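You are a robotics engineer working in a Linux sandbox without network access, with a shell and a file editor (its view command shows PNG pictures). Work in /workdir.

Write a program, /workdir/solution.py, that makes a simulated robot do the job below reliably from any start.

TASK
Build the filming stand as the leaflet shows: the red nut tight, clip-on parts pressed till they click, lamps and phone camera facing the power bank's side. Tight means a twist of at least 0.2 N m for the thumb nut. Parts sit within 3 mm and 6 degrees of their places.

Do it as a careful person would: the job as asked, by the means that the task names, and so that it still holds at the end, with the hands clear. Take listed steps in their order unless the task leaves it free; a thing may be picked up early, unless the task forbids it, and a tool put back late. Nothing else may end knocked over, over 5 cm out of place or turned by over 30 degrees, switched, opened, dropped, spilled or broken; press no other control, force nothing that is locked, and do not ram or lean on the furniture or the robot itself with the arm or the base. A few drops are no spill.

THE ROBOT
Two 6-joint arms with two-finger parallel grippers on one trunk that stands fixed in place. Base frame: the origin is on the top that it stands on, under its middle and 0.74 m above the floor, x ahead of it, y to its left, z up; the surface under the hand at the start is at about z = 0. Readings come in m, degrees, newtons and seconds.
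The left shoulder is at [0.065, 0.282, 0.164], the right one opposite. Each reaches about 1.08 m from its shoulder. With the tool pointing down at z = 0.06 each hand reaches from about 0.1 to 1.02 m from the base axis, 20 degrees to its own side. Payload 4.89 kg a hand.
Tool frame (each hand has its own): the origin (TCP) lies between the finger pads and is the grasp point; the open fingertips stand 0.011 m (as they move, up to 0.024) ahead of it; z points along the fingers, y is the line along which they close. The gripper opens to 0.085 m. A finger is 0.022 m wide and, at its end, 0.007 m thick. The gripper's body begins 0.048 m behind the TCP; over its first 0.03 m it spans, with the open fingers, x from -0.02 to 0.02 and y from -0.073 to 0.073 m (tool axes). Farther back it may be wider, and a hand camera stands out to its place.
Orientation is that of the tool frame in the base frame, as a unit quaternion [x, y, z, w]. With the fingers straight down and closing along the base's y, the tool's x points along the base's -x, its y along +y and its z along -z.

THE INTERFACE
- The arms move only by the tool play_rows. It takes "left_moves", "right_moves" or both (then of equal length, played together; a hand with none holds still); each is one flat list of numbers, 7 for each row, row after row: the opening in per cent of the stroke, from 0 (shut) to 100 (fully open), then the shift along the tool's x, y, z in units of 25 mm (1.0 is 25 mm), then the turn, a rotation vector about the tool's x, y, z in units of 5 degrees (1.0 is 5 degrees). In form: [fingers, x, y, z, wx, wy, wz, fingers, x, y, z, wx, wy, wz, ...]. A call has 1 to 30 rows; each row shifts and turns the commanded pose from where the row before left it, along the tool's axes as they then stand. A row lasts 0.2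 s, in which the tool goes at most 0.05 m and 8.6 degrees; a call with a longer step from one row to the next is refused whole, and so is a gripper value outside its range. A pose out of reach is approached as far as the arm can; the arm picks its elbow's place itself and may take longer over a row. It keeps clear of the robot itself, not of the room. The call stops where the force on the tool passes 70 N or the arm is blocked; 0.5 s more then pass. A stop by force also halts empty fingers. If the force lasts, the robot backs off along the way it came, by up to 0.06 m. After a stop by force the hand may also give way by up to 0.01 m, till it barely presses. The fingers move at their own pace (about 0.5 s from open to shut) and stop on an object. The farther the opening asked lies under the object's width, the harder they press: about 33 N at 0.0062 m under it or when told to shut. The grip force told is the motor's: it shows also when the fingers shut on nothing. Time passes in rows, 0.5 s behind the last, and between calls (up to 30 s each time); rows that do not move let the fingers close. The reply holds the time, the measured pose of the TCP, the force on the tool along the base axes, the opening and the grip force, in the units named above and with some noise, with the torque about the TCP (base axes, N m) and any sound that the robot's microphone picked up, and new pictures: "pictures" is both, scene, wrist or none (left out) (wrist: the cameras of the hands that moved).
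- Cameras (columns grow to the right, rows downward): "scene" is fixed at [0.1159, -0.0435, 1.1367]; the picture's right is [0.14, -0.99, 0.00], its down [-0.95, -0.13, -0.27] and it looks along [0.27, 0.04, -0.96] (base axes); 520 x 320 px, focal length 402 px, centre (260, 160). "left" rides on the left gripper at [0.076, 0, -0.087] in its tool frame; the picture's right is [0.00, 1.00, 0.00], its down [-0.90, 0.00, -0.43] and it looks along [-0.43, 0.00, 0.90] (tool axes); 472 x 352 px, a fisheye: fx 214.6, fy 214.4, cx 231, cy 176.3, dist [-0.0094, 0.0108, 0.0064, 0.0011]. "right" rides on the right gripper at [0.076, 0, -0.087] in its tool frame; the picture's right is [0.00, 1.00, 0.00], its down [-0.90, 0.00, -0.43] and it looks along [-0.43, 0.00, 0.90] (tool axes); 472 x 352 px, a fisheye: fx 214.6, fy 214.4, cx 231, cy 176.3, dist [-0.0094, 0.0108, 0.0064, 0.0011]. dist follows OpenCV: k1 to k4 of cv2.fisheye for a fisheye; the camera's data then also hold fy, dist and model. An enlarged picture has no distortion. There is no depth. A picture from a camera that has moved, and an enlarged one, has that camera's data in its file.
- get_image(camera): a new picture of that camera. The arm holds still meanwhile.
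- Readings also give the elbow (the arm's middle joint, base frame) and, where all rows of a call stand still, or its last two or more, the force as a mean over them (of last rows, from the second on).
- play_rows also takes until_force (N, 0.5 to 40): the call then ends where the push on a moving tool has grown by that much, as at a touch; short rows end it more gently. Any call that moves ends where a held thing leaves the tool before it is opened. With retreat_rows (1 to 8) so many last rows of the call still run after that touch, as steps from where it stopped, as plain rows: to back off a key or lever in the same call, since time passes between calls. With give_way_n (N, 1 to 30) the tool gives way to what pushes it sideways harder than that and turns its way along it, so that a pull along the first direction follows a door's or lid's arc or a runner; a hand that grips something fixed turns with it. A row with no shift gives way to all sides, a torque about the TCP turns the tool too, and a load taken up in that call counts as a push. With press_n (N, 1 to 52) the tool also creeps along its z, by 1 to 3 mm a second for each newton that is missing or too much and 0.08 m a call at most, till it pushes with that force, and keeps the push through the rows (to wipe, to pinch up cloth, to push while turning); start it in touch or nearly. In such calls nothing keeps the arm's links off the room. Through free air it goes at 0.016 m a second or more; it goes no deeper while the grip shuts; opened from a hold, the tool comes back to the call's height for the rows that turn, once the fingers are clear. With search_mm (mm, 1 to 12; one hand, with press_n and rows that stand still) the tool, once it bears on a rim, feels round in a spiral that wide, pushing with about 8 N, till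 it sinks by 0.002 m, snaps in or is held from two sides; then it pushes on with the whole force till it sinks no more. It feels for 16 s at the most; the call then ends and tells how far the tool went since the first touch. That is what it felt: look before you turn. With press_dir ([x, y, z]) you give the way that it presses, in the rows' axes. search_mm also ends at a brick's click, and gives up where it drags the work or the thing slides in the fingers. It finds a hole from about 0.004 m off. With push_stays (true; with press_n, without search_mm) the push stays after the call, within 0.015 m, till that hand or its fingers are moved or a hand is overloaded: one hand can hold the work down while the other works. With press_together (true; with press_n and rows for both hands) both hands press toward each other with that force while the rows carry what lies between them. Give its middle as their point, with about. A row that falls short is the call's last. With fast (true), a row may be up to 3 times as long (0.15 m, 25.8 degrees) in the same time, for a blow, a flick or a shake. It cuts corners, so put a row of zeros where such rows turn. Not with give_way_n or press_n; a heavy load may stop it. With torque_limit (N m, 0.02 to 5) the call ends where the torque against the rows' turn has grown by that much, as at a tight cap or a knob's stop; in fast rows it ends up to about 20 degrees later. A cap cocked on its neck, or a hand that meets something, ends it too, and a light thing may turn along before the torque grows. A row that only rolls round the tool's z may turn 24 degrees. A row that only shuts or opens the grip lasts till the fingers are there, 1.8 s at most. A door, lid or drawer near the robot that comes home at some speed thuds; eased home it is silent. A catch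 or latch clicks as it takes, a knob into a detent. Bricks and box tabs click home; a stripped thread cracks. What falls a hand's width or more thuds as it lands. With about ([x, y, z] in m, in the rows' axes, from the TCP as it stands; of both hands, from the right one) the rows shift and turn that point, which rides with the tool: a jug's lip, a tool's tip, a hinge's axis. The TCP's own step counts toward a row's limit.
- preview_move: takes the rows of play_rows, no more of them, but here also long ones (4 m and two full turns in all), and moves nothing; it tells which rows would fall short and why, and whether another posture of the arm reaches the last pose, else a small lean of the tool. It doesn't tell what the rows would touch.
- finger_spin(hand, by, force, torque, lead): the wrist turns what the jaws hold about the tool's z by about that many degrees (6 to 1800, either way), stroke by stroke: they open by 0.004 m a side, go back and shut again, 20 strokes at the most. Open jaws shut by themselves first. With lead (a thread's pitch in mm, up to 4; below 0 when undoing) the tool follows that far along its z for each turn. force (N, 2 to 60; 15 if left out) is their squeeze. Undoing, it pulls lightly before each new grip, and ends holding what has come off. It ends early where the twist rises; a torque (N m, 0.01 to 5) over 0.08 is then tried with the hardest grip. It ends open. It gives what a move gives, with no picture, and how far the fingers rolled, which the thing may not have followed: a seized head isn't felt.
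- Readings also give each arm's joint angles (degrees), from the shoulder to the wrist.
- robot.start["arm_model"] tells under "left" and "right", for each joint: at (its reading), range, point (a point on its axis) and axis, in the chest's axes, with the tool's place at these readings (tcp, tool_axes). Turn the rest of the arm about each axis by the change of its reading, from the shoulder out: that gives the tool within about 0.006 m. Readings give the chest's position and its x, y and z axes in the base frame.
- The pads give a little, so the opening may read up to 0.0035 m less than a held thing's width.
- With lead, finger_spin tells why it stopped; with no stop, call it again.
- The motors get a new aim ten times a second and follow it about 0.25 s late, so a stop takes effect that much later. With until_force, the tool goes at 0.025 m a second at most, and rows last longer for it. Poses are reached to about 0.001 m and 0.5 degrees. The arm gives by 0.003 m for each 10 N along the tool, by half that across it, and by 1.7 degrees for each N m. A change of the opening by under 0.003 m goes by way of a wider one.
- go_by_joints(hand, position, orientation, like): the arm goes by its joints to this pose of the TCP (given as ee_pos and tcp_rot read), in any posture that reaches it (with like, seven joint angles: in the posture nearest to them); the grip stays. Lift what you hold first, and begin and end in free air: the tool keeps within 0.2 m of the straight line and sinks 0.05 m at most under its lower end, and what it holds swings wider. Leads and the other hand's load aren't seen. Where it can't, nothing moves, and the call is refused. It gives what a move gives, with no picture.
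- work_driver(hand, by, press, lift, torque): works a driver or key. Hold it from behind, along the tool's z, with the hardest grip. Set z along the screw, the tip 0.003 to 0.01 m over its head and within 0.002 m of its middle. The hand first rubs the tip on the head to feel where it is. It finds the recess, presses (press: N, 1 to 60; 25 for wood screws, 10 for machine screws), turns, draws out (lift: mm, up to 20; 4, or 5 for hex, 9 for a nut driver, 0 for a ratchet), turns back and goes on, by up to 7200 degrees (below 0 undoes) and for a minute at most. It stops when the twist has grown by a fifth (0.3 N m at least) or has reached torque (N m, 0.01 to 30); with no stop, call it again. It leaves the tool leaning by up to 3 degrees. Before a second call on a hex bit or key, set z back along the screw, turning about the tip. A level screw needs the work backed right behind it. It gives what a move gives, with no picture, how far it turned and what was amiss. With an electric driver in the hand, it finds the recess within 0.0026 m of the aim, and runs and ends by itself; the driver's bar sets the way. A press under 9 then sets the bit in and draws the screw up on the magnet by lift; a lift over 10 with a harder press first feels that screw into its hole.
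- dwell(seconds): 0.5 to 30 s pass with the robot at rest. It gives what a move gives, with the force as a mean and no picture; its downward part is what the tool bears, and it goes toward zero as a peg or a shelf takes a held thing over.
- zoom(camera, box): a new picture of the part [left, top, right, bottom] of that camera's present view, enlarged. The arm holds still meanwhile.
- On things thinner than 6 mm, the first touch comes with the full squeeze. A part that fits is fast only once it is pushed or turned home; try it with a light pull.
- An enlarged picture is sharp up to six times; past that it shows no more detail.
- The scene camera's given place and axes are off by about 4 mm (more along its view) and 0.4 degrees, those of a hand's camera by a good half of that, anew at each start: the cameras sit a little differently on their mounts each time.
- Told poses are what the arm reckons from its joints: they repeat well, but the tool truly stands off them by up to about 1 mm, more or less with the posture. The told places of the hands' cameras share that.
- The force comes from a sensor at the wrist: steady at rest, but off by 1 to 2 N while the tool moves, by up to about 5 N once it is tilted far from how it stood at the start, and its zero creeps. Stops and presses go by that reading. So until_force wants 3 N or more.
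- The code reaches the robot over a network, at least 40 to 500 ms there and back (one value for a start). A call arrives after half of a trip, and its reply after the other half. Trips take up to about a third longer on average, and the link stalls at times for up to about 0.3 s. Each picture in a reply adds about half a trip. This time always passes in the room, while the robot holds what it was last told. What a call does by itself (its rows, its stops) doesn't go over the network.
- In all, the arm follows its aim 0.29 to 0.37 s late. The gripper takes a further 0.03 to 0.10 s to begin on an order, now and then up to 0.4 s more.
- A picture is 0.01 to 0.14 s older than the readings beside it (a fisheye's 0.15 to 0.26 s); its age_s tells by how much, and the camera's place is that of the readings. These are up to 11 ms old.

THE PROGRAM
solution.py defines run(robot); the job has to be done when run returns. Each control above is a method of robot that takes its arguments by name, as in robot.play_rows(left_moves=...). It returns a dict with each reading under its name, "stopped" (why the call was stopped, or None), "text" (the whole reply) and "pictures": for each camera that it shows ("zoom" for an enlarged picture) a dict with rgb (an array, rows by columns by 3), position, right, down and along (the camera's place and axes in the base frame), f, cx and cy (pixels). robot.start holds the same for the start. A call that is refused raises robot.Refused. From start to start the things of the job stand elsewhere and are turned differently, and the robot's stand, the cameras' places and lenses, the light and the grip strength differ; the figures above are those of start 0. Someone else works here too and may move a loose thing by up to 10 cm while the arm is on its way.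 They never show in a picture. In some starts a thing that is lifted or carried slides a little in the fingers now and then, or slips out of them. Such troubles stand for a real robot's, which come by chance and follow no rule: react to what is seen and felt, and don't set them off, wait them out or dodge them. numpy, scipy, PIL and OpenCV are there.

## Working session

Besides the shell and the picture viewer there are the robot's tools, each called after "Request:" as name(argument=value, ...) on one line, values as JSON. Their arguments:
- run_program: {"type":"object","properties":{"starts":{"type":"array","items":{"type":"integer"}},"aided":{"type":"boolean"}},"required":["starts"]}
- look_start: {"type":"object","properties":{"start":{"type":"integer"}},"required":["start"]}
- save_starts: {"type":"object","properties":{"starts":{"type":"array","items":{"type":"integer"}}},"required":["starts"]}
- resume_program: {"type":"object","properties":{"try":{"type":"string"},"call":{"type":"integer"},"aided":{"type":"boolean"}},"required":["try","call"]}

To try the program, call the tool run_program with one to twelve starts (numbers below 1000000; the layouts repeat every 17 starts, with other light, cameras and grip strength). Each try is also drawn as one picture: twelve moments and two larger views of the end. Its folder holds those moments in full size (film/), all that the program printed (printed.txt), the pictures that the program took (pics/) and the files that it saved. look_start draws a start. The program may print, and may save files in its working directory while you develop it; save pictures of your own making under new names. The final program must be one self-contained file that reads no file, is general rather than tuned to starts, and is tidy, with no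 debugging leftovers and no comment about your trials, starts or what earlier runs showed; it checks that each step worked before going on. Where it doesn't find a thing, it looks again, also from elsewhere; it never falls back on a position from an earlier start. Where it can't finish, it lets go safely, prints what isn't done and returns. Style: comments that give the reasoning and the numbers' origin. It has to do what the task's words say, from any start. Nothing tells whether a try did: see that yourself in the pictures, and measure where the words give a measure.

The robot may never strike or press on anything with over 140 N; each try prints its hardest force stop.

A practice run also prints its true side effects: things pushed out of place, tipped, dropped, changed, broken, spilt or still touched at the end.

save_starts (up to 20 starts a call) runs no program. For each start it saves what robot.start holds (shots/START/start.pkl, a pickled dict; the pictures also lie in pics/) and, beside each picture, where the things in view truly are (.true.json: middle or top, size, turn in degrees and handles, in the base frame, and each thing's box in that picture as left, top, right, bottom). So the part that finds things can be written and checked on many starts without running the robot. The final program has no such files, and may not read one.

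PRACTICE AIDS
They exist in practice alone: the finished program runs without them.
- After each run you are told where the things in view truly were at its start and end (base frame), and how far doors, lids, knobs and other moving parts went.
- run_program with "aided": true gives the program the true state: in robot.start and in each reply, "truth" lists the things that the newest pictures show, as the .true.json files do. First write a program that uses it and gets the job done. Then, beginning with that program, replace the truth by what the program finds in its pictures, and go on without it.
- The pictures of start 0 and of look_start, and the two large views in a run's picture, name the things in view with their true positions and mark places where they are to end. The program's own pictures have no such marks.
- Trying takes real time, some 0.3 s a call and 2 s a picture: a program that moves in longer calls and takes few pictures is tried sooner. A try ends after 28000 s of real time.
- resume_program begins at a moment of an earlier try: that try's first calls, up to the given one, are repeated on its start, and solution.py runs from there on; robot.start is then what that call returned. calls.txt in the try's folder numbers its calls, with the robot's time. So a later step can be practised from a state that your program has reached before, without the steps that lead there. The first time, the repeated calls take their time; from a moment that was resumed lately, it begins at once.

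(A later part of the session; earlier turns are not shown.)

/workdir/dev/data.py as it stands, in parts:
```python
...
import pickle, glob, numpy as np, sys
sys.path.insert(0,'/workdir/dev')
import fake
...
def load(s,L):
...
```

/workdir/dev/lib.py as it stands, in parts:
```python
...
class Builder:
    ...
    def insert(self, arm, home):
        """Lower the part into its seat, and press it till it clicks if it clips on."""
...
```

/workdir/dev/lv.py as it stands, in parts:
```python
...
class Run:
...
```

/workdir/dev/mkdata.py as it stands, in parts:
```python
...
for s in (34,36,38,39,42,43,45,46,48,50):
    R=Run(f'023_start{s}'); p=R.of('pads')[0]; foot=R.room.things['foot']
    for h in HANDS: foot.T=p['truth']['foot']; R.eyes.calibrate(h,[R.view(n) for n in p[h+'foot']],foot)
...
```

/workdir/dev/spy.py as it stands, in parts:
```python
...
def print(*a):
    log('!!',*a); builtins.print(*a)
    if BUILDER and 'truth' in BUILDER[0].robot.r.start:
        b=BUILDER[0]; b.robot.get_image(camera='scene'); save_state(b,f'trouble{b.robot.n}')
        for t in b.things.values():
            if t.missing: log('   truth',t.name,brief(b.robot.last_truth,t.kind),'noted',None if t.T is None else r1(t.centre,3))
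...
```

```bash
cd /workdir; cat > /tmp/pv.py <<'EOF'
import sys; sys.path.insert(0,'/workdir/dev')
import pickle,collections,re
from lib import *
import lib as L, fake
P=pickle.load(open('/workdir/dev/previews.pkl','rb'))
print(type(P),len(P),P[0].keys() if isinstance(P[0],dict) else [type(x) for x in P[0]])
c=collections.Counter(re.sub(r'[-\d.]+','#',(p['text'] if isinstance(p,dict) else [x for x in p if isinstance(x,str)][-1]))[:330] for p in P)
for k,v in c.most_common(8): print(v,k)
EOF
timeout 100 python3 /tmp/pv.py
```

```text
<class 'tuple'> 2 [<class 'tuple'>, <class 'tuple'>, <class 'tuple'>, <class 'tuple'>, <class 'tuple'>, <class 'tuple'>, <class 'tuple'>, <class 'tuple'>, <class 'tuple'>, <class 'tuple'>, <class 'tuple'>, <class 'tuple'>, <class 'tuple'>, <class 'tuple'>, <class 'tuple'>, <class 'tuple'>, <class 'tuple'>, <class 'tuple'>, <class 'tuple'>, <class 'tuple'>, <class 'tuple'>, <class 'tuple'>, <class 'tuple'>, <class 'tuple'>, <class 'tuple'>, <class 'tuple'>, <class 'tuple'>, <class 'tuple'>, <class 'tuple'>, <class 'tuple'>, <class 'tuple'>, <class 'tuple'>, <class 'tuple'>, <class 'tuple'>, <class 'tuple'>, <class 'tuple'>, <class 'tuple'>, <class 'tuple'>, <class 'tuple'>, <class 'tuple'>, <class 'tuple'>, <class 'tuple'>, <class 'tuple'>, <class 'tuple'>, <class 'tuple'>, <class 'tuple'>, <class 'tuple'>, <class 'tuple'>, <class 'tuple'>, <class 'tuple'>, <class 'tuple'>, <class 'tuple'>, <class 'tuple'>, <class 'tuple'>, <class 'tuple'>, <class 'tuple'>, <class 'tuple'>, <class 'tuple'>, <class 'tuple'>, <class 'tuple'>, <class 'tuple'>, <class 'tuple'>, <class 'tuple'>, <class 'tuple'>, <class 'tuple'>, <class 'tuple'>, <class 'tuple'>, <class 'tuple'>, <class 'tuple'>, <class 'tuple'>, <class 'tuple'>, <class 'tuple'>, <class 'tuple'>,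 <class 'tuple'>, <class 'tuple'>, <class 'tuple'>, <class 'tuple'>, <class 'tuple'>, <class 'tuple'>, <class 'tuple'>, <class 'tuple'>, <class 'tuple'>, <class 'tuple'>, <class 'tuple'>, <class 'tuple'>, <class 'tuple'>, <class 'tuple'>, <class 'tuple'>, <class 'tuple'>, <class 'tuple'>, <class 'tuple'>, <class 'tuple'>, <class 'tuple'>, <class 'tuple'>, <class 'tuple'>, <class 'tuple'>, <class 'tuple'>, <class 'tuple'>, <class 'tuple'>, <class 'tuple'>, <class 'tuple'>, <class 'tuple'>, <class 'tuple'>, <class 'tuple'>, <class 'tuple'>, <class 'tuple'>, <class 'tuple'>, <class 'tuple'>, <class 'tuple'>, <class 'tuple'>, <class 'tuple'>, <class 'tuple'>, <class 'tuple'>, <class 'tuple'>, <class 'tuple'>, <class 'tuple'>, <class 'tuple'>, <class 'tuple'>, <class 'tuple'>, <class 'tuple'>, <class 'tuple'>, <class 'tuple'>, <class 'tuple'>, <class 'tuple'>, <class 'tuple'>, <class 'tuple'>, <class 'tuple'>, <class 'tuple'>, <class 'tuple'>, <class 'tuple'>, <class 'tuple'>, <class 'tuple'>, <class 'tuple'>, <class 'tuple'>, <class 'tuple'>, <class 'tuple'>, <class 'tuple'>, <class 'tuple'>, <class 'tuple'>, <class 'tuple'>, <class 'tuple'>, <class 'tuple'>, <class 'tuple'>, <class 'tuple'>, <class 'tuple'>, <class 'tuple'>, <class 'tuple'>, <class 'tuple'>, <class 'tuple'>, <class 'tuple'>, <class 'tuple'>, <class 'tuple'>, <class 'tuple'>, <class 'tuple'>, <class 'tuple'>, <class 'tuple'>, <class 'tuple'>, <class 'tuple'>, <class 'tuple'>, <class 'tuple'>, <class 'tuple'>, <class 'tuple'>, <class 'tuple'>, <class 'tuple'>, <class 'tuple'>, <class 'tuple'>, <class 'tuple'>, <class 'tuple'>, <class 'tuple'>, <class 'tuple'>, <class 'tuple'>, <class 'tuple'>, <class 'tuple'>, <class 'tuple'>, <class 'tuple'>, <class 'tuple'>, <class 'tuple'>, <class 'tuple'>, <class 'tuple'>,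 <class 'tuple'>, <class 'tuple'>, <class 'tuple'>, <class 'tuple'>, <class 'tuple'>, <class 'tuple'>, <class 'tuple'>, <class 'tuple'>, <class 'tuple'>, <class 'tuple'>, <class 'tuple'>, <class 'tuple'>, <class 'tuple'>, <class 'tuple'>, <class 'tuple'>, <class 'tuple'>, <class 'tuple'>, <class 'tuple'>, <class 'tuple'>, <class 'tuple'>, <class 'tuple'>, <class 'tuple'>, <class 'tuple'>, <class 'tuple'>, <class 'tuple'>, <class 'tuple'>, <class 'tuple'>, <class 'tuple'>, <class 'tuple'>, <class 'tuple'>, <class 'tuple'>, <class 'tuple'>, <class 'tuple'>, <class 'tuple'>, <class 'tuple'>, <class 'tuple'>, <class 'tuple'>, <class 'tuple'>, <class 'tuple'>, <class 'tuple'>, <class 'tuple'>, <class 'tuple'>, <class 'tuple'>, <class 'tuple'>, <class 'tuple'>, <class 'tuple'>, <class 'tuple'>, <class 'tuple'>, <class 'tuple'>, <class 'tuple'>, <class 'tuple'>, <class 'tuple'>, <class 'tuple'>, <class 'tuple'>, <class 'tuple'>, <class 'tuple'>, <class 'tuple'>, <class 'tuple'>, <class 'tuple'>, <class 'tuple'>, <class 'tuple'>, <class 'tuple'>, <class 'tuple'>, <class 'tuple'>, <class 'tuple'>, <class 'tuple'>, <class 'tuple'>, <class 'tuple'>, <class 'tuple'>, <class 'tuple'>, <class 'tuple'>, <class 'tuple'>, <class 'tuple'>, <class 'tuple'>, <class 'tuple'>, <class 'tuple'>, <class 'tuple'>, <class 'tuple'>, <class 'tuple'>, <class 'tuple'>, <class 'tuple'>, <class 'tuple'>, <class 'tuple'>, <class 'tuple'>, <class 'tuple'>, <class 'tuple'>, <class 'tuple'>, <class 'tuple'>, <class 'tuple'>, <class 'tuple'>, <class 'tuple'>, <class 'tuple'>, <class 'tuple'>, <class 'tuple'>, <class 'tuple'>, <class 'tuple'>, <class 'tuple'>, <class 'tuple'>, <class 'tuple'>, <class 'tuple'>, <class 'tuple'>, <class 'tuple'>, <class 'tuple'>, <class 'tuple'>, <class 'tuple'>, <class 'tuple'>,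 <class 'tuple'>, <class 'tuple'>, <class 'tuple'>, <class 'tuple'>, <class 'tuple'>, <class 'tuple'>, <class 'tuple'>, <class 'tuple'>, <class 'tuple'>, <class 'tuple'>, <class 'tuple'>, <class 'tuple'>, <class 'tuple'>, <class 'tuple'>, <class 'tuple'>, <class 'tuple'>, <class 'tuple'>, <class 'tuple'>, <class 'tuple'>, <class 'tuple'>, <class 'tuple'>, <class 'tuple'>, <class 'tuple'>, <class 'tuple'>, <class 'tuple'>, <class 'tuple'>, <class 'tuple'>, <class 'tuple'>, <class 'tuple'>, <class 'tuple'>, <class 'tuple'>, <class 'tuple'>, <class 'tuple'>, <class 'tuple'>, <class 'tuple'>, <class 'tuple'>, <class 'tuple'>, <class 'tuple'>, <class 'tuple'>, <class 'tuple'>, <class 'tuple'>, <class 'tuple'>, <class 'tuple'>, <class 'tuple'>, <class 'tuple'>, <class 'tuple'>, <class 'tuple'>, <class 'tuple'>, <class 'tuple'>, <class 'tuple'>, <class 'tuple'>, <class 'tuple'>, <class 'tuple'>, <class 'tuple'>, <class 'tuple'>, <class 'tuple'>, <class 'tuple'>, <class 'tuple'>, <class 'tuple'>, <class 'tuple'>, <class 'tuple'>, <class 'tuple'>, <class 'tuple'>, <class 'tuple'>, <class 'tuple'>, <class 'tuple'>, <class 'tuple'>, <class 'tuple'>, <class 'tuple'>, <class 'tuple'>, <class 'tuple'>, <class 'tuple'>, <class 'tuple'>, <class 'tuple'>, <class 'tuple'>, <class 'tuple'>, <class 'tuple'>, <class 'tuple'>, <class 'tuple'>, <class 'tuple'>, <class 'tuple'>, <class 'tuple'>, <class 'tuple'>, <class 'tuple'>, <class 'tuple'>, <class 'tuple'>, <class 'tuple'>, <class 'tuple'>, <class 'tuple'>, <class 'tuple'>, <class 'tuple'>, <class 'tuple'>, <class 'tuple'>, <class 'tuple'>, <class 'tuple'>, <class 'tuple'>, <class 'tuple'>, <class 'tuple'>, <class 'tuple'>, <class 'tuple'>, <class 'tuple'>, <class 'tuple'>, <class 'tuple'>, <class 'tuple'>, <class 'tuple'>, <class 'tuple'>,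 <class 'tuple'>, <class 'tuple'>, <class 'tuple'>, <class 'tuple'>, <class 'tuple'>, <class 'tuple'>, <class 'tuple'>, <class 'tuple'>, <class 'tuple'>, <class 'tuple'>, <class 'tuple'>, <class 'tuple'>, <class 'tuple'>, <class 'tuple'>, <class 'tuple'>, <class 'tuple'>, <class 'tuple'>, <class 'tuple'>, <class 'tuple'>, <class 'tuple'>, <class 'tuple'>, <class 'tuple'>, <class 'tuple'>, <class 'tuple'>, <class 'tuple'>, <class 'tuple'>, <class 'tuple'>, <class 'tuple'>, <class 'tuple'>, <class 'tuple'>, <class 'tuple'>, <class 'tuple'>, <class 'tuple'>, <class 'tuple'>, <class 'tuple'>, <class 'tuple'>, <class 'tuple'>, <class 'tuple'>, <class 'tuple'>, <class 'tuple'>, <class 'tuple'>, <class 'tuple'>, <class 'tuple'>, <class 'tuple'>, <class 'tuple'>, <class 'tuple'>, <class 'tuple'>, <class 'tuple'>, <class 'tuple'>, <class 'tuple'>, <class 'tuple'>, <class 'tuple'>, <class 'tuple'>, <class 'tuple'>, <class 'tuple'>, <class 'tuple'>, <class 'tuple'>, <class 'tuple'>, <class 'tuple'>, <class 'tuple'>, <class 'tuple'>, <class 'tuple'>, <class 'tuple'>, <class 'tuple'>, <class 'tuple'>, <class 'tuple'>, <class 'tuple'>, <class 'tuple'>, <class 'tuple'>, <class 'tuple'>, <class 'tuple'>, <class 'tuple'>, <class 'tuple'>, <class 'tuple'>, <class 'tuple'>, <class 'tuple'>, <class 'tuple'>, <class 'tuple'>, <class 'tuple'>, <class 'tuple'>, <class 'tuple'>, <class 'tuple'>, <class 'tuple'>, <class 'tuple'>, <class 'tuple'>, <class 'tuple'>, <class 'tuple'>, <class 'tuple'>, <class 'tuple'>, <class 'tuple'>, <class 'tuple'>, <class 'tuple'>, <class 'tuple'>, <class 'tuple'>, <class 'tuple'>, <class 'tuple'>, <class 'tuple'>, <class 'tuple'>, <class 'tuple'>, <class 'tuple'>, <class 'tuple'>, <class 'tuple'>, <class 'tuple'>, <class 'tuple'>, <class 'tuple'>, <class 'tuple'>,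 <class 'tuple'>, <class 'tuple'>, <class 'tuple'>, <class 'tuple'>, <class 'tuple'>, <class 'tuple'>, <class 'tuple'>, <class 'tuple'>, <class 'tuple'>, <class 'tuple'>, <class 'tuple'>, <class 'tuple'>, <class 'tuple'>, <class 'tuple'>, <class 'tuple'>, <class 'tuple'>, <class 'tuple'>, <class 'tuple'>, <class 'tuple'>, <class 'tuple'>, <class 'tuple'>, <class 'tuple'>, <class 'tuple'>, <class 'tuple'>, <class 'tuple'>, <class 'tuple'>, <class 'tuple'>, <class 'tuple'>, <class 'tuple'>, <class 'tuple'>, <class 'tuple'>, <class 'tuple'>, <class 'tuple'>, <class 'tuple'>, <class 'tuple'>, <class 'tuple'>, <class 'tuple'>, <class 'tuple'>, <class 'tuple'>, <class 'tuple'>, <class 'tuple'>, <class 'tuple'>, <class 'tuple'>, <class 'tuple'>, <class 'tuple'>, <class 'tuple'>, <class 'tuple'>, <class 'tuple'>, <class 'tuple'>, <class 'tuple'>, <class 'tuple'>, <class 'tuple'>, <class 'tuple'>, <class 'tuple'>, <class 'tuple'>, <class 'tuple'>, <class 'tuple'>, <class 'tuple'>, <class 'tuple'>, <class 'tuple'>, <class 'tuple'>, <class 'tuple'>, <class 'tuple'>, <class 'tuple'>, <class 'tuple'>, <class 'tuple'>, <class 'tuple'>, <class 'tuple'>, <class 'tuple'>, <class 'tuple'>, <class 'tuple'>, <class 'tuple'>, <class 'tuple'>, <class 'tuple'>, <class 'tuple'>, <class 'tuple'>, <class 'tuple'>, <class 'tuple'>, <class 'tuple'>, <class 'tuple'>, <class 'tuple'>, <class 'tuple'>, <class 'tuple'>, <class 'tuple'>, <class 'tuple'>, <class 'tuple'>, <class 'tuple'>, <class 'tuple'>, <class 'tuple'>, <class 'tuple'>, <class 'tuple'>, <class 'tuple'>, <class 'tuple'>, <class 'tuple'>, <class 'tuple'>, <class 'tuple'>, <class 'tuple'>, <class 'tuple'>, <class 'tuple'>, <class 'tuple'>, <class 'tuple'>, <class 'tuple'>, <class 'tuple'>, <class 'tuple'>, <class 'tuple'>, <class 'tuple'>,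 <class 'tuple'>, <class 'tuple'>, <class 'tuple'>, <class 'tuple'>, <class 'tuple'>, <class 'tuple'>, <class 'tuple'>, <class 'tuple'>, <class 'tuple'>, <class 'tuple'>, <class 'tuple'>, <class 'tuple'>, <class 'tuple'>, <class 'tuple'>, <class 'tuple'>, <class 'tuple'>, <class 'tuple'>, <class 'tuple'>, <class 'tuple'>, <class 'tuple'>, <class 'tuple'>, <class 'tuple'>, <class 'tuple'>, <class 'tuple'>, <class 'tuple'>, <class 'tuple'>, <class 'tuple'>, <class 'tuple'>, <class 'tuple'>, <class 'tuple'>, <class 'tuple'>, <class 'tuple'>, <class 'tuple'>, <class 'tuple'>, <class 'tuple'>, <class 'tuple'>, <class 'tuple'>, <class 'tuple'>, <class 'tuple'>, <class 'tuple'>, <class 'tuple'>, <class 'tuple'>, <class 'tuple'>, <class 'tuple'>, <class 'tuple'>, <class 'tuple'>, <class 'tuple'>, <class 'tuple'>, <class 'tuple'>, <class 'tuple'>, <class 'tuple'>, <class 'tuple'>, <class 'tuple'>, <class 'tuple'>, <class 'tuple'>, <class 'tuple'>, <class 'tuple'>, <class 'tuple'>, <class 'tuple'>, <class 'tuple'>, <class 'tuple'>, <class 'tuple'>, <class 'tuple'>, <class 'tuple'>, <class 'tuple'>, <class 'tuple'>, <class 'tuple'>, <class 'tuple'>, <class 'tuple'>, <class 'tuple'>, <class 'tuple'>, <class 'tuple'>, <class 'tuple'>, <class 'tuple'>, <class 'tuple'>, <class 'tuple'>, <class 'tuple'>, <class 'tuple'>, <class 'tuple'>, <class 'tuple'>, <class 'tuple'>, <class 'tuple'>, <class 'tuple'>, <class 'tuple'>, <class 'tuple'>, <class 'tuple'>, <class 'tuple'>, <class 'tuple'>, <class 'tuple'>, <class 'tuple'>, <class 'tuple'>, <class 'tuple'>, <class 'tuple'>, <class 'tuple'>, <class 'tuple'>, <class 'tuple'>, <class 'tuple'>, <class 'tuple'>, <class 'tuple'>, <class 'tuple'>, <class 'tuple'>, <class 'tuple'>, <class 'tuple'>, <class 'tuple'>, <class 'tuple'>, <class 'tuple'>,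 <class 'tuple'>, <class 'tuple'>, <class 'tuple'>, <class 'tuple'>, <class 'tuple'>, <class 'tuple'>, <class 'tuple'>, <class 'tuple'>, <class 'tuple'>, <class 'tuple'>, <class 'tuple'>, <class 'tuple'>, <class 'tuple'>, <class 'tuple'>, <class 'tuple'>, <class 'tuple'>, <class 'tuple'>, <class 'tuple'>, <class 'tuple'>, <class 'tuple'>, <class 'tuple'>, <class 'tuple'>, <class 'tuple'>, <class 'tuple'>, <class 'tuple'>, <class 'tuple'>, <class 'tuple'>, <class 'tuple'>, <class 'tuple'>, <class 'tuple'>, <class 'tuple'>, <class 'tuple'>, <class 'tuple'>, <class 'tuple'>, <class 'tuple'>, <class 'tuple'>, <class 'tuple'>, <class 'tuple'>, <class 'tuple'>, <class 'tuple'>, <class 'tuple'>, <class 'tuple'>, <class 'tuple'>, <class 'tuple'>, <class 'tuple'>, <class 'tuple'>, <class 'tuple'>, <class 'tuple'>, <class 'tuple'>, <class 'tuple'>, <class 'tuple'>, <class 'tuple'>, <class 'tuple'>, <class 'tuple'>, <class 'tuple'>, <class 'tuple'>, <class 'tuple'>, <class 'tuple'>, <class 'tuple'>, <class 'tuple'>, <class 'tuple'>, <class 'tuple'>, <class 'tuple'>, <class 'tuple'>, <class 'tuple'>, <class 'tuple'>, <class 'tuple'>, <class 'tuple'>, <class 'tuple'>, <class 'tuple'>, <class 'tuple'>, <class 'tuple'>, <class 'tuple'>, <class 'tuple'>, <class 'tuple'>, <class 'tuple'>, <class 'tuple'>, <class 'tuple'>, <class 'tuple'>, <class 'tuple'>, <class 'tuple'>, <class 'tuple'>, <class 'tuple'>, <class 'tuple'>, <class 'tuple'>, <class 'tuple'>, <class 'tuple'>, <class 'tuple'>, <class 'tuple'>, <class 'tuple'>, <class 'tuple'>, <class 'tuple'>, <class 'tuple'>, <class 'tuple'>, <class 'tuple'>, <class 'tuple'>, <class 'tuple'>, <class 'tuple'>, <class 'tuple'>, <class 'tuple'>, <class 'tuple'>, <class 'tuple'>, <class 'tuple'>, <class 'tuple'>, <class 'tuple'>, <class 'tuple'>,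 <class 'tuple'>, <class 'tuple'>, <class 'tuple'>, <class 'tuple'>, <class 'tuple'>, <class 'tuple'>, <class 'tuple'>, <class 'tuple'>, <class 'tuple'>, <class 'tuple'>, <class 'tuple'>, <class 'tuple'>, <class 'tuple'>, <class 'tuple'>, <class 'tuple'>, <class 'tuple'>, <class 'tuple'>, <class 'tuple'>, <class 'tuple'>, <class 'tuple'>, <class 'tuple'>, <class 'tuple'>, <class 'tuple'>, <class 'tuple'>, <class 'tuple'>, <class 'tuple'>, <class 'tuple'>, <class 'tuple'>, <class 'tuple'>, <class 'tuple'>, <class 'tuple'>, <class 'tuple'>, <class 'tuple'>, <class 'tuple'>, <class 'tuple'>, <class 'tuple'>, <class 'tuple'>, <class 'tup< truncated 58320 characters >ss 'tuple'>, <class 'tuple'>, <class 'tuple'>, <class 'tuple'>, <class 'tuple'>, <class 'tuple'>, <class 'tuple'>, <class 'tuple'>, <class 'tuple'>, <class 'tuple'>, <class 'tuple'>, <class 'tuple'>, <class 'tuple'>, <class 'tuple'>, <class 'tuple'>, <class 'tuple'>, <class 'tuple'>, <class 'tuple'>, <class 'tuple'>, <class 'tuple'>, <class 'tuple'>, <class 'tuple'>, <class 'tuple'>, <class 'tuple'>, <class 'tuple'>, <class 'tuple'>, <class 'tuple'>, <class 'tuple'>, <class 'tuple'>, <class 'tuple'>, <class 'tuple'>, <class 'tuple'>, <class 'tuple'>, <class 'tuple'>, <class 'tuple'>, <class 'tuple'>, <class 'tuple'>, <class 'tuple'>, <class 'tuple'>, <class 'tuple'>, <class 'tuple'>, <class 'tuple'>, <class 'tuple'>, <class 'tuple'>, <class 'tuple'>, <class 'tuple'>, <class 'tuple'>, <class 'tuple'>, <class 'tuple'>, <class 'tuple'>, <class 'tuple'>, <class 'tuple'>, <class 'tuple'>, <class 'tuple'>, <class 'tuple'>, <class 'tuple'>, <class 'tuple'>, <class 'tuple'>, <class 'tuple'>, <class 'tuple'>, <class 'tuple'>, <class 'tuple'>, <class 'tuple'>, <class 'tuple'>, <class 'tuple'>, <class 'tuple'>, <class 'tuple'>,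 <class 'tuple'>, <class 'tuple'>, <class 'tuple'>, <class 'tuple'>, <class 'tuple'>, <class 'tuple'>, <class 'tuple'>, <class 'tuple'>, <class 'tuple'>, <class 'tuple'>, <class 'tuple'>, <class 'tuple'>, <class 'tuple'>, <class 'tuple'>, <class 'tuple'>, <class 'tuple'>, <class 'tuple'>, <class 'tuple'>, <class 'tuple'>, <class 'tuple'>, <class 'tuple'>, <class 'tuple'>, <class 'tuple'>, <class 'tuple'>, <class 'tuple'>, <class 'tuple'>, <class 'tuple'>, <class 'tuple'>, <class 'tuple'>, <class 'tuple'>, <class 'tuple'>, <class 'tuple'>, <class 'tuple'>, <class 'tuple'>, <class 'tuple'>, <class 'tuple'>, <class 'tuple'>, <class 'tuple'>, <class 'tuple'>, <class 'tuple'>, <class 'tuple'>, <class 'tuple'>, <class 'tuple'>, <class 'tuple'>, <class 'tuple'>, <class 'tuple'>, <class 'tuple'>, <class 'tuple'>, <class 'tuple'>, <class 'tuple'>, <class 'tuple'>, <class 'tuple'>, <class 'tuple'>, <class 'tuple'>, <class 'tuple'>, <class 'tuple'>, <class 'tuple'>, <class 'tuple'>, <class 'tuple'>, <class 'tuple'>, <class 'tuple'>, <class 'tuple'>, <class 'tuple'>, <class 'tuple'>, <class 'tuple'>, <class 'tuple'>, <class 'tuple'>, <class 'tuple'>, <class 'tuple'>, <class 'tuple'>, <class 'tuple'>, <class 'tuple'>, <class 'tuple'>, <class 'tuple'>, <class 'tuple'>, <class 'tuple'>, <class 'tuple'>, <class 'tuple'>, <class 'tuple'>, <class 'tuple'>, <class 'tuple'>, <class 'tuple'>, <class 'tuple'>, <class 'tuple'>, <class 'tuple'>, <class 'tuple'>, <class 'tuple'>, <class 'tuple'>, <class 'tuple'>, <class 'tuple'>, <class 'tuple'>, <class 'tuple'>, <class 'tuple'>, <class 'tuple'>, <class 'tuple'>, <class 'tuple'>, <class 'tuple'>, <class 'tuple'>, <class 'tuple'>, <class 'tuple'>, <class 'tuple'>, <class 'tuple'>, <class 'tuple'>, <class 'tuple'>, <class 'tuple'>, <class 'tuple'>,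 <class 'tuple'>, <class 'tuple'>, <class 'tuple'>, <class 'tuple'>, <class 'tuple'>, <class 'tuple'>, <class 'tuple'>, <class 'tuple'>, <class 'tuple'>, <class 'tuple'>, <class 'tuple'>, <class 'tuple'>, <class 'tuple'>, <class 'tuple'>, <class 'tuple'>, <class 'tuple'>, <class 'tuple'>, <class 'tuple'>, <class 'tuple'>, <class 'tuple'>, <class 'tuple'>, <class 'tuple'>, <class 'tuple'>, <class 'tuple'>, <class 'tuple'>, <class 'tuple'>, <class 'tuple'>, <class 'tuple'>, <class 'tuple'>, <class 'tuple'>, <class 'tuple'>, <class 'tuple'>, <class 'tuple'>, <class 'tuple'>, <class 'tuple'>, <class 'tuple'>, <class 'tuple'>, <class 'tuple'>, <class 'tuple'>, <class 'tuple'>, <class 'tuple'>, <class 'tuple'>, <class 'tuple'>, <class 'tuple'>, <class 'tuple'>, <class 'tuple'>, <class 'tuple'>, <class 'tuple'>, <class 'tuple'>, <class 'tuple'>, <class 'tuple'>, <class 'tuple'>, <class 'tuple'>, <class 'tuple'>, <class 'tuple'>, <class 'tuple'>, <class 'tuple'>, <class 'tuple'>, <class 'tuple'>, <class 'tuple'>, <class 'tuple'>, <class 'tuple'>, <class 'tuple'>, <class 'tuple'>, <class 'tuple'>, <class 'tuple'>, <class 'tuple'>, <class 'tuple'>, <class 'tuple'>, <class 'tuple'>, <class 'tuple'>, <class 'tuple'>, <class 'tuple'>, <class 'tuple'>, <class 'tuple'>, <class 'tuple'>, <class 'tuple'>, <class 'tuple'>, <class 'tuple'>, <class 'tuple'>, <class 'tuple'>, <class 'tuple'>, <class 'tuple'>, <class 'tuple'>, <class 'tuple'>, <class 'tuple'>, <class 'tuple'>, <class 'tuple'>, <class 'tuple'>, <class 'tuple'>, <class 'tuple'>, <class 'tuple'>, <class 'tuple'>, <class 'tuple'>, <class 'tuple'>, <class 'tuple'>, <class 'tuple'>, <class 'tuple'>, <class 'tuple'>, <class 'tuple'>, <class 'tuple'>, <class 'tuple'>, <class 'tuple'>, <class 'tuple'>, <class 'tuple'>, <class 'tuple'>,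 <class 'tuple'>, <class 'tuple'>, <class 'tuple'>, <class 'tuple'>, <class 'tuple'>, <class 'tuple'>, <class 'tuple'>, <class 'tuple'>, <class 'tuple'>, <class 'tuple'>, <class 'tuple'>, <class 'tuple'>, <class 'tuple'>, <class 'tuple'>, <class 'tuple'>, <class 'tuple'>, <class 'tuple'>, <class 'tuple'>, <class 'tuple'>, <class 'tuple'>, <class 'tuple'>, <class 'tuple'>, <class 'tuple'>, <class 'tuple'>, <class 'tuple'>, <class 'tuple'>, <class 'tuple'>, <class 'tuple'>, <class 'tuple'>, <class 'tuple'>, <class 'tuple'>, <class 'tuple'>, <class 'tuple'>, <class 'tuple'>, <class 'tuple'>, <class 'tuple'>, <class 'tuple'>, <class 'tuple'>, <class 'tuple'>, <class 'tuple'>, <class 'tuple'>, <class 'tuple'>, <class 'tuple'>, <class 'tuple'>, <class 'tuple'>, <class 'tuple'>, <class 'tuple'>, <class 'tuple'>, <class 'tuple'>, <class 'tuple'>, <class 'tuple'>, <class 'tuple'>, <class 'tuple'>, <class 'tuple'>, <class 'tuple'>, <class 'tuple'>, <class 'tuple'>, <class 'tuple'>, <class 'tuple'>, <class 'tuple'>, <class 'tuple'>, <class 'tuple'>, <class 'tuple'>, <class 'tuple'>, <class 'tuple'>, <class 'tuple'>, <class 'tuple'>, <class 'tuple'>, <class 'tuple'>, <class 'tuple'>, <class 'tuple'>, <class 'tuple'>, <class 'tuple'>, <class 'tuple'>, <class 'tuple'>, <class 'tuple'>, <class 'tuple'>, <class 'tuple'>, <class 'tuple'>, <class 'tuple'>, <class 'tuple'>, <class 'tuple'>, <class 'tuple'>, <class 'tuple'>, <class 'tuple'>, <class 'tuple'>, <class 'tuple'>, <class 'tuple'>, <class 'tuple'>, <class 'tuple'>, <class 'tuple'>, <class 'tuple'>, <class 'tuple'>, <class 'tuple'>, <class 'tuple'>, <class 'tuple'>, <class 'tuple'>, <class 'tuple'>, <class 'tuple'>, <class 'tuple'>, <class 'tuple'>, <class 'tuple'>, <class 'tuple'>, <class 'tuple'>, <class 'tuple'>, <class 'tuple'>,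 <class 'tuple'>, <class 'tuple'>, <class 'tuple'>, <class 'tuple'>, <class 'tuple'>, <class 'tuple'>, <class 'tuple'>, <class 'tuple'>, <class 'tuple'>, <class 'tuple'>, <class 'tuple'>, <class 'tuple'>, <class 'tuple'>, <class 'tuple'>, <class 'tuple'>, <class 'tuple'>, <class 'tuple'>, <class 'tuple'>, <class 'tuple'>, <class 'tuple'>, <class 'tuple'>, <class 'tuple'>, <class 'tuple'>, <class 'tuple'>, <class 'tuple'>, <class 'tuple'>, <class 'tuple'>, <class 'tuple'>, <class 'tuple'>, <class 'tuple'>, <class 'tuple'>, <class 'tuple'>, <class 'tuple'>, <class 'tuple'>, <class 'tuple'>, <class 'tuple'>, <class 'tuple'>, <class 'tuple'>, <class 'tuple'>, <class 'tuple'>, <class 'tuple'>, <class 'tuple'>, <class 'tuple'>, <class 'tuple'>, <class 'tuple'>, <class 'tuple'>, <class 'tuple'>, <class 'tuple'>, <class 'tuple'>, <class 'tuple'>, <class 'tuple'>, <class 'tuple'>, <class 'tuple'>, <class 'tuple'>, <class 'tuple'>, <class 'tuple'>, <class 'tuple'>, <class 'tuple'>, <class 'tuple'>, <class 'tuple'>, <class 'tuple'>, <class 'tuple'>, <class 'tuple'>, <class 'tuple'>, <class 'tuple'>, <class 'tuple'>, <class 'tuple'>, <class 'tuple'>, <class 'tuple'>, <class 'tuple'>, <class 'tuple'>, <class 'tuple'>, <class 'tuple'>, <class 'tuple'>, <class 'tuple'>, <class 'tuple'>, <class 'tuple'>, <class 'tuple'>, <class 'tuple'>, <class 'tuple'>, <class 'tuple'>, <class 'tuple'>, <class 'tuple'>, <class 'tuple'>, <class 'tuple'>, <class 'tuple'>, <class 'tuple'>, <class 'tuple'>, <class 'tuple'>, <class 'tuple'>, <class 'tuple'>, <class 'tuple'>, <class 'tuple'>, <class 'tuple'>, <class 'tuple'>, <class 'tuple'>, <class 'tuple'>, <class 'tuple'>, <class 'tuple'>, <class 'tuple'>, <class 'tuple'>, <class 'tuple'>, <class 'tuple'>, <class 'tuple'>, <class 'tuple'>, <class 'tuple'>,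 <class 'tuple'>, <class 'tuple'>, <class 'tuple'>, <class 'tuple'>, <class 'tuple'>, <class 'tuple'>, <class 'tuple'>, <class 'tuple'>, <class 'tuple'>, <class 'tuple'>, <class 'tuple'>, <class 'tuple'>, <class 'tuple'>, <class 'tuple'>, <class 'tuple'>, <class 'tuple'>, <class 'tuple'>, <class 'tuple'>, <class 'tuple'>, <class 'tuple'>, <class 'tuple'>, <class 'tuple'>, <class 'tuple'>, <class 'tuple'>, <class 'tuple'>, <class 'tuple'>, <class 'tuple'>, <class 'tuple'>, <class 'tuple'>, <class 'tuple'>, <class 'tuple'>, <class 'tuple'>, <class 'tuple'>, <class 'tuple'>, <class 'tuple'>, <class 'tuple'>, <class 'tuple'>, <class 'tuple'>, <class 'tuple'>, <class 'tuple'>, <class 'tuple'>, <class 'tuple'>, <class 'tuple'>, <class 'tuple'>, <class 'tuple'>, <class 'tuple'>, <class 'tuple'>, <class 'tuple'>, <class 'tuple'>, <class 'tuple'>, <class 'tuple'>, <class 'tuple'>, <class 'tuple'>, <class 'tuple'>, <class 'tuple'>, <class 'tuple'>, <class 'tuple'>, <class 'tuple'>, <class 'tuple'>, <class 'tuple'>, <class 'tuple'>, <class 'tuple'>, <class 'tuple'>, <class 'tuple'>, <class 'tuple'>, <class 'tuple'>, <class 'tuple'>, <class 'tuple'>, <class 'tuple'>, <class 'tuple'>, <class 'tuple'>, <class 'tuple'>, <class 'tuple'>, <class 'tuple'>, <class 'tuple'>, <class 'tuple'>, <class 'tuple'>, <class 'tuple'>, <class 'tuple'>, <class 'tuple'>, <class 'tuple'>, <class 'tuple'>, <class 'tuple'>, <class 'tuple'>, <class 'tuple'>, <class 'tuple'>, <class 'tuple'>, <class 'tuple'>, <class 'tuple'>, <class 'tuple'>, <class 'tuple'>, <class 'tuple'>, <class 'tuple'>, <class 'tuple'>, <class 'tuple'>, <class 'tuple'>, <class 'tuple'>, <class 'tuple'>, <class 'tuple'>, <class 'tuple'>, <class 'tuple'>, <class 'tuple'>, <class 'tuple'>, <class 'tuple'>, <class 'tuple'>, <class 'tuple'>,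 <class 'tuple'>, <class 'tuple'>, <class 'tuple'>, <class 'tuple'>, <class 'tuple'>, <class 'tuple'>, <class 'tuple'>, <class 'tuple'>, <class 'tuple'>, <class 'tuple'>, <class 'tuple'>, <class 'tuple'>, <class 'tuple'>, <class 'tuple'>, <class 'tuple'>, <class 'tuple'>, <class 'tuple'>, <class 'tuple'>, <class 'tuple'>, <class 'tuple'>, <class 'tuple'>, <class 'tuple'>, <class 'tuple'>, <class 'tuple'>, <class 'tuple'>, <class 'tuple'>, <class 'tuple'>, <class 'tuple'>, <class 'tuple'>, <class 'tuple'>, <class 'tuple'>, <class 'tuple'>, <class 'tuple'>, <class 'tuple'>, <class 'tuple'>, <class 'tuple'>, <class 'tuple'>, <class 'tuple'>, <class 'tuple'>, <class 'tuple'>, <class 'tuple'>, <class 'tuple'>, <class 'tuple'>, <class 'tuple'>, <class 'tuple'>, <class 'tuple'>, <class 'tuple'>, <class 'tuple'>, <class 'tuple'>, <class 'tuple'>, <class 'tuple'>, <class 'tuple'>, <class 'tuple'>, <class 'tuple'>, <class 'tuple'>, <class 'tuple'>, <class 'tuple'>, <class 'tuple'>, <class 'tuple'>, <class 'tuple'>, <class 'tuple'>, <class 'tuple'>, <class 'tuple'>, <class 'tuple'>, <class 'tuple'>, <class 'tuple'>, <class 'tuple'>, <class 'tuple'>, <class 'tuple'>, <class 'tuple'>, <class 'tuple'>, <class 'tuple'>, <class 'tuple'>, <class 'tuple'>, <class 'tuple'>, <class 'tuple'>, <class 'tuple'>, <class 'tuple'>, <class 'tuple'>, <class 'tuple'>, <class 'tuple'>, <class 'tuple'>, <class 'tuple'>, <class 'tuple'>, <class 'tuple'>, <class 'tuple'>, <class 'tuple'>, <class 'tuple'>, <class 'tuple'>, <class 'tuple'>, <class 'tuple'>, <class 'tuple'>, <class 'tuple'>, <class 'tuple'>, <class 'tuple'>, <class 'tuple'>, <class 'tuple'>, <class 'tuple'>, <class 'tuple'>, <class 'tuple'>, <class 'tuple'>, <class 'tuple'>, <class 'tuple'>, <class 'tuple'>, <class 'tuple'>, <class 'tuple'>,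 <class 'tuple'>, <class 'tuple'>, <class 'tuple'>, <class 'tuple'>, <class 'tuple'>, <class 'tuple'>, <class 'tuple'>, <class 'tuple'>, <class 'tuple'>, <class 'tuple'>, <class 'tuple'>, <class 'tuple'>, <class 'tuple'>, <class 'tuple'>, <class 'tuple'>, <class 'tuple'>, <class 'tuple'>, <class 'tuple'>, <class 'tuple'>, <class 'tuple'>, <class 'tuple'>, <class 'tuple'>, <class 'tuple'>, <class 'tuple'>, <class 'tuple'>, <class 'tuple'>, <class 'tuple'>, <class 'tuple'>, <class 'tuple'>, <class 'tuple'>, <class 'tuple'>, <class 'tuple'>, <class 'tuple'>, <class 'tuple'>, <class 'tuple'>, <class 'tuple'>, <class 'tuple'>, <class 'tuple'>, <class 'tuple'>, <class 'tuple'>, <class 'tuple'>, <class 'tuple'>, <class 'tuple'>, <class 'tuple'>, <class 'tuple'>, <class 'tuple'>, <class 'tuple'>, <class 'tuple'>, <class 'tuple'>, <class 'tuple'>, <class 'tuple'>, <class 'tuple'>, <class 'tuple'>, <class 'tuple'>, <class 'tuple'>, <class 'tuple'>, <class 'tuple'>, <class 'tuple'>, <class 'tuple'>, <class 'tuple'>, <class 'tuple'>, <class 'tuple'>, <class 'tuple'>, <class 'tuple'>, <class 'tuple'>, <class 'tuple'>, <class 'tuple'>, <class 'tuple'>, <class 'tuple'>, <class 'tuple'>, <class 'tuple'>, <class 'tuple'>, <class 'tuple'>, <class 'tuple'>, <class 'tuple'>, <class 'tuple'>, <class 'tuple'>, <class 'tuple'>, <class 'tuple'>, <class 'tuple'>, <class 'tuple'>, <class 'tuple'>, <class 'tuple'>, <class 'tuple'>, <class 'tuple'>, <class 'tuple'>, <class 'tuple'>, <class 'tuple'>, <class 'tuple'>, <class 'tuple'>, <class 'tuple'>, <class 'tuple'>, <class 'tuple'>, <class 'tuple'>, <class 'tuple'>, <class 'tuple'>, <class 'tuple'>, <class 'tuple'>, <class 'tuple'>, <class 'tuple'>, <class 'tuple'>, <class 'tuple'>, <class 'tuple'>, <class 'tuple'>, <class 'tuple'>, <class 'tuple'>,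 <class 'tuple'>, <class 'tuple'>, <class 'tuple'>, <class 'tuple'>, <class 'tuple'>, <class 'tuple'>, <class 'tuple'>, <class 'tuple'>, <class 'tuple'>, <class 'tuple'>, <class 'tuple'>, <class 'tuple'>, <class 'tuple'>, <class 'tuple'>, <class 'tuple'>, <class 'tuple'>, <class 'tuple'>, <class 'tuple'>, <class 'tuple'>, <class 'tuple'>, <class 'tuple'>, <class 'tuple'>, <class 'tuple'>, <class 'tuple'>, <class 'tuple'>, <class 'tuple'>, <class 'tuple'>, <class 'tuple'>, <class 'tuple'>, <class 'tuple'>, <class 'tuple'>, <class 'tuple'>, <class 'tuple'>, <class 'tuple'>, <class 'tuple'>, <class 'tuple'>, <class 'tuple'>, <class 'tuple'>, <class 'tuple'>, <class 'tuple'>, <class 'tuple'>, <class 'tuple'>, <class 'tuple'>, <class 'tuple'>, <class 'tuple'>]Traceback (most recent call last):
  File "/tmp/pv.py", line 7, in <module>
    c=collections.Counter(re.sub(r'[-\d.]+','#',(p['text'] if isinstance(p,dict) else [x for x in p if isinstance(x,str)][-1]))[:330] for p in P)
    self.update(iterable, **kwds)
    ~~~~~~~~~~~^^^^^^^^^^^^^^^^^^
    _count_elements(self, iterable)
    ~~~~~~~~~~~~~~~^^^^^^^^^^^^^^^^
  File "/tmp/pv.py", line 7, in <genexpr>
    c=collections.Counter(re.sub(r'[-\d.]+','#',(p['text'] if isinstance(p,dict) else [x for x in p if isinstance(x,str)][-1]))[:330] for p in P)
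                                                                                      ~~~~~~~~~~~~~~~~~~~~~~~~~~~~~~~~~~~^^^^
IndexError: list index out of range
```

```bash
cd /workdir
cat > /tmp/pv.py <<'EOF'
import sys; sys.path.insert(0,'/workdir/dev')
import collections,re
from lv import *
c=collections.Counter()
for s in (34,36,38,39,42,43,45,46,48,50):
    for p in Run(f'023_start{s}').of('preview'): c[re.sub(r'[-\d.]+','#',p['text'])[:260]]+=1
for k,v in c.most_common(7): print(v,repr(k))
EOF
timeout 100 python3 /tmp/pv.py 2>&1 | head -c 2500
```

```text
219 'every row is in reach'
14 "left hand would fall short: row # (row #: the arm would meet the robot's body; short by # m and # degrees; no clear posture reaches the last pose from here; it does with the tool turned by [#, #, #] degrees about the base axes)"
9 "right hand would fall short: row # (row #: the arm would meet the robot's body; short by # m and # degrees; no clear posture reaches the last pose from here; it does with the tool turned by [#, #, #] degrees about the base axes)"
8 "left hand would fall short: row #, #, #, #, #, #, #, #, #, #, #, #, #, #, #, # (row #: the arm would meet the robot's body; short by # m and # degrees; no clear posture reaches the last pose from here; it does with the tool turned by [#, #, #] degrees about th"
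8 "right hand would fall short: row #, # (row #: the arm would meet the robot's body; short by # m and # degrees; no clear posture reaches the last pose from here; it does with the tool turned by [#, #, #] degrees about the base axes)"
6 "right hand would fall short: row #, #, #, #, # (row #: the arm would meet the robot's body; short by # m and # degrees; no clear posture reaches the last pose from here; it does with the tool turned by [#, #, #] degrees about the base axes)"
6 "right hand would fall short: row #, #, #, #, #, #, #, #, #, #, #, #, #, # (row #: the arm would meet the robot's body; short by # m and # degrees; no clear posture reaches the last pose from here; it does with the tool turned by [#, #, #] degrees about the bas"
```

```bash
cd /workdir; cat > /tmp/pv.py <<'EOF'
import sys; sys.path.insert(0,'/workdir/dev')
import collections,re
from lv import *
c=collections.Counter()
for s in (34,36,38,39,42,43,45,46,48,50):
    for p in Run(f'023_start{s}').of('preview'):
        m=re.search(r'\(row \d+: ([^;]*);.*?degrees; ([^;)]*)',p['text'])
        c[m.groups() if m else p['text'][:80]]+=1
for k,v in c.most_common(9): print(v,str(k)[:200])
EOF
timeout 100 python3 /tmp/pv.py 2>&1 | head -c 2000
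```

```text
219 every row is in reach
195 ("the arm would meet the robot's body", 'no clear posture reaches the last pose from here')
15 ("the arm would meet the robot's body", 'another posture of the arm reaches the last pose')
14 ('the arm would meet the other arm', 'another posture of the arm reaches the last pose')
7 ('the arm would meet the other arm', 'no clear posture reaches the last pose from here')
```

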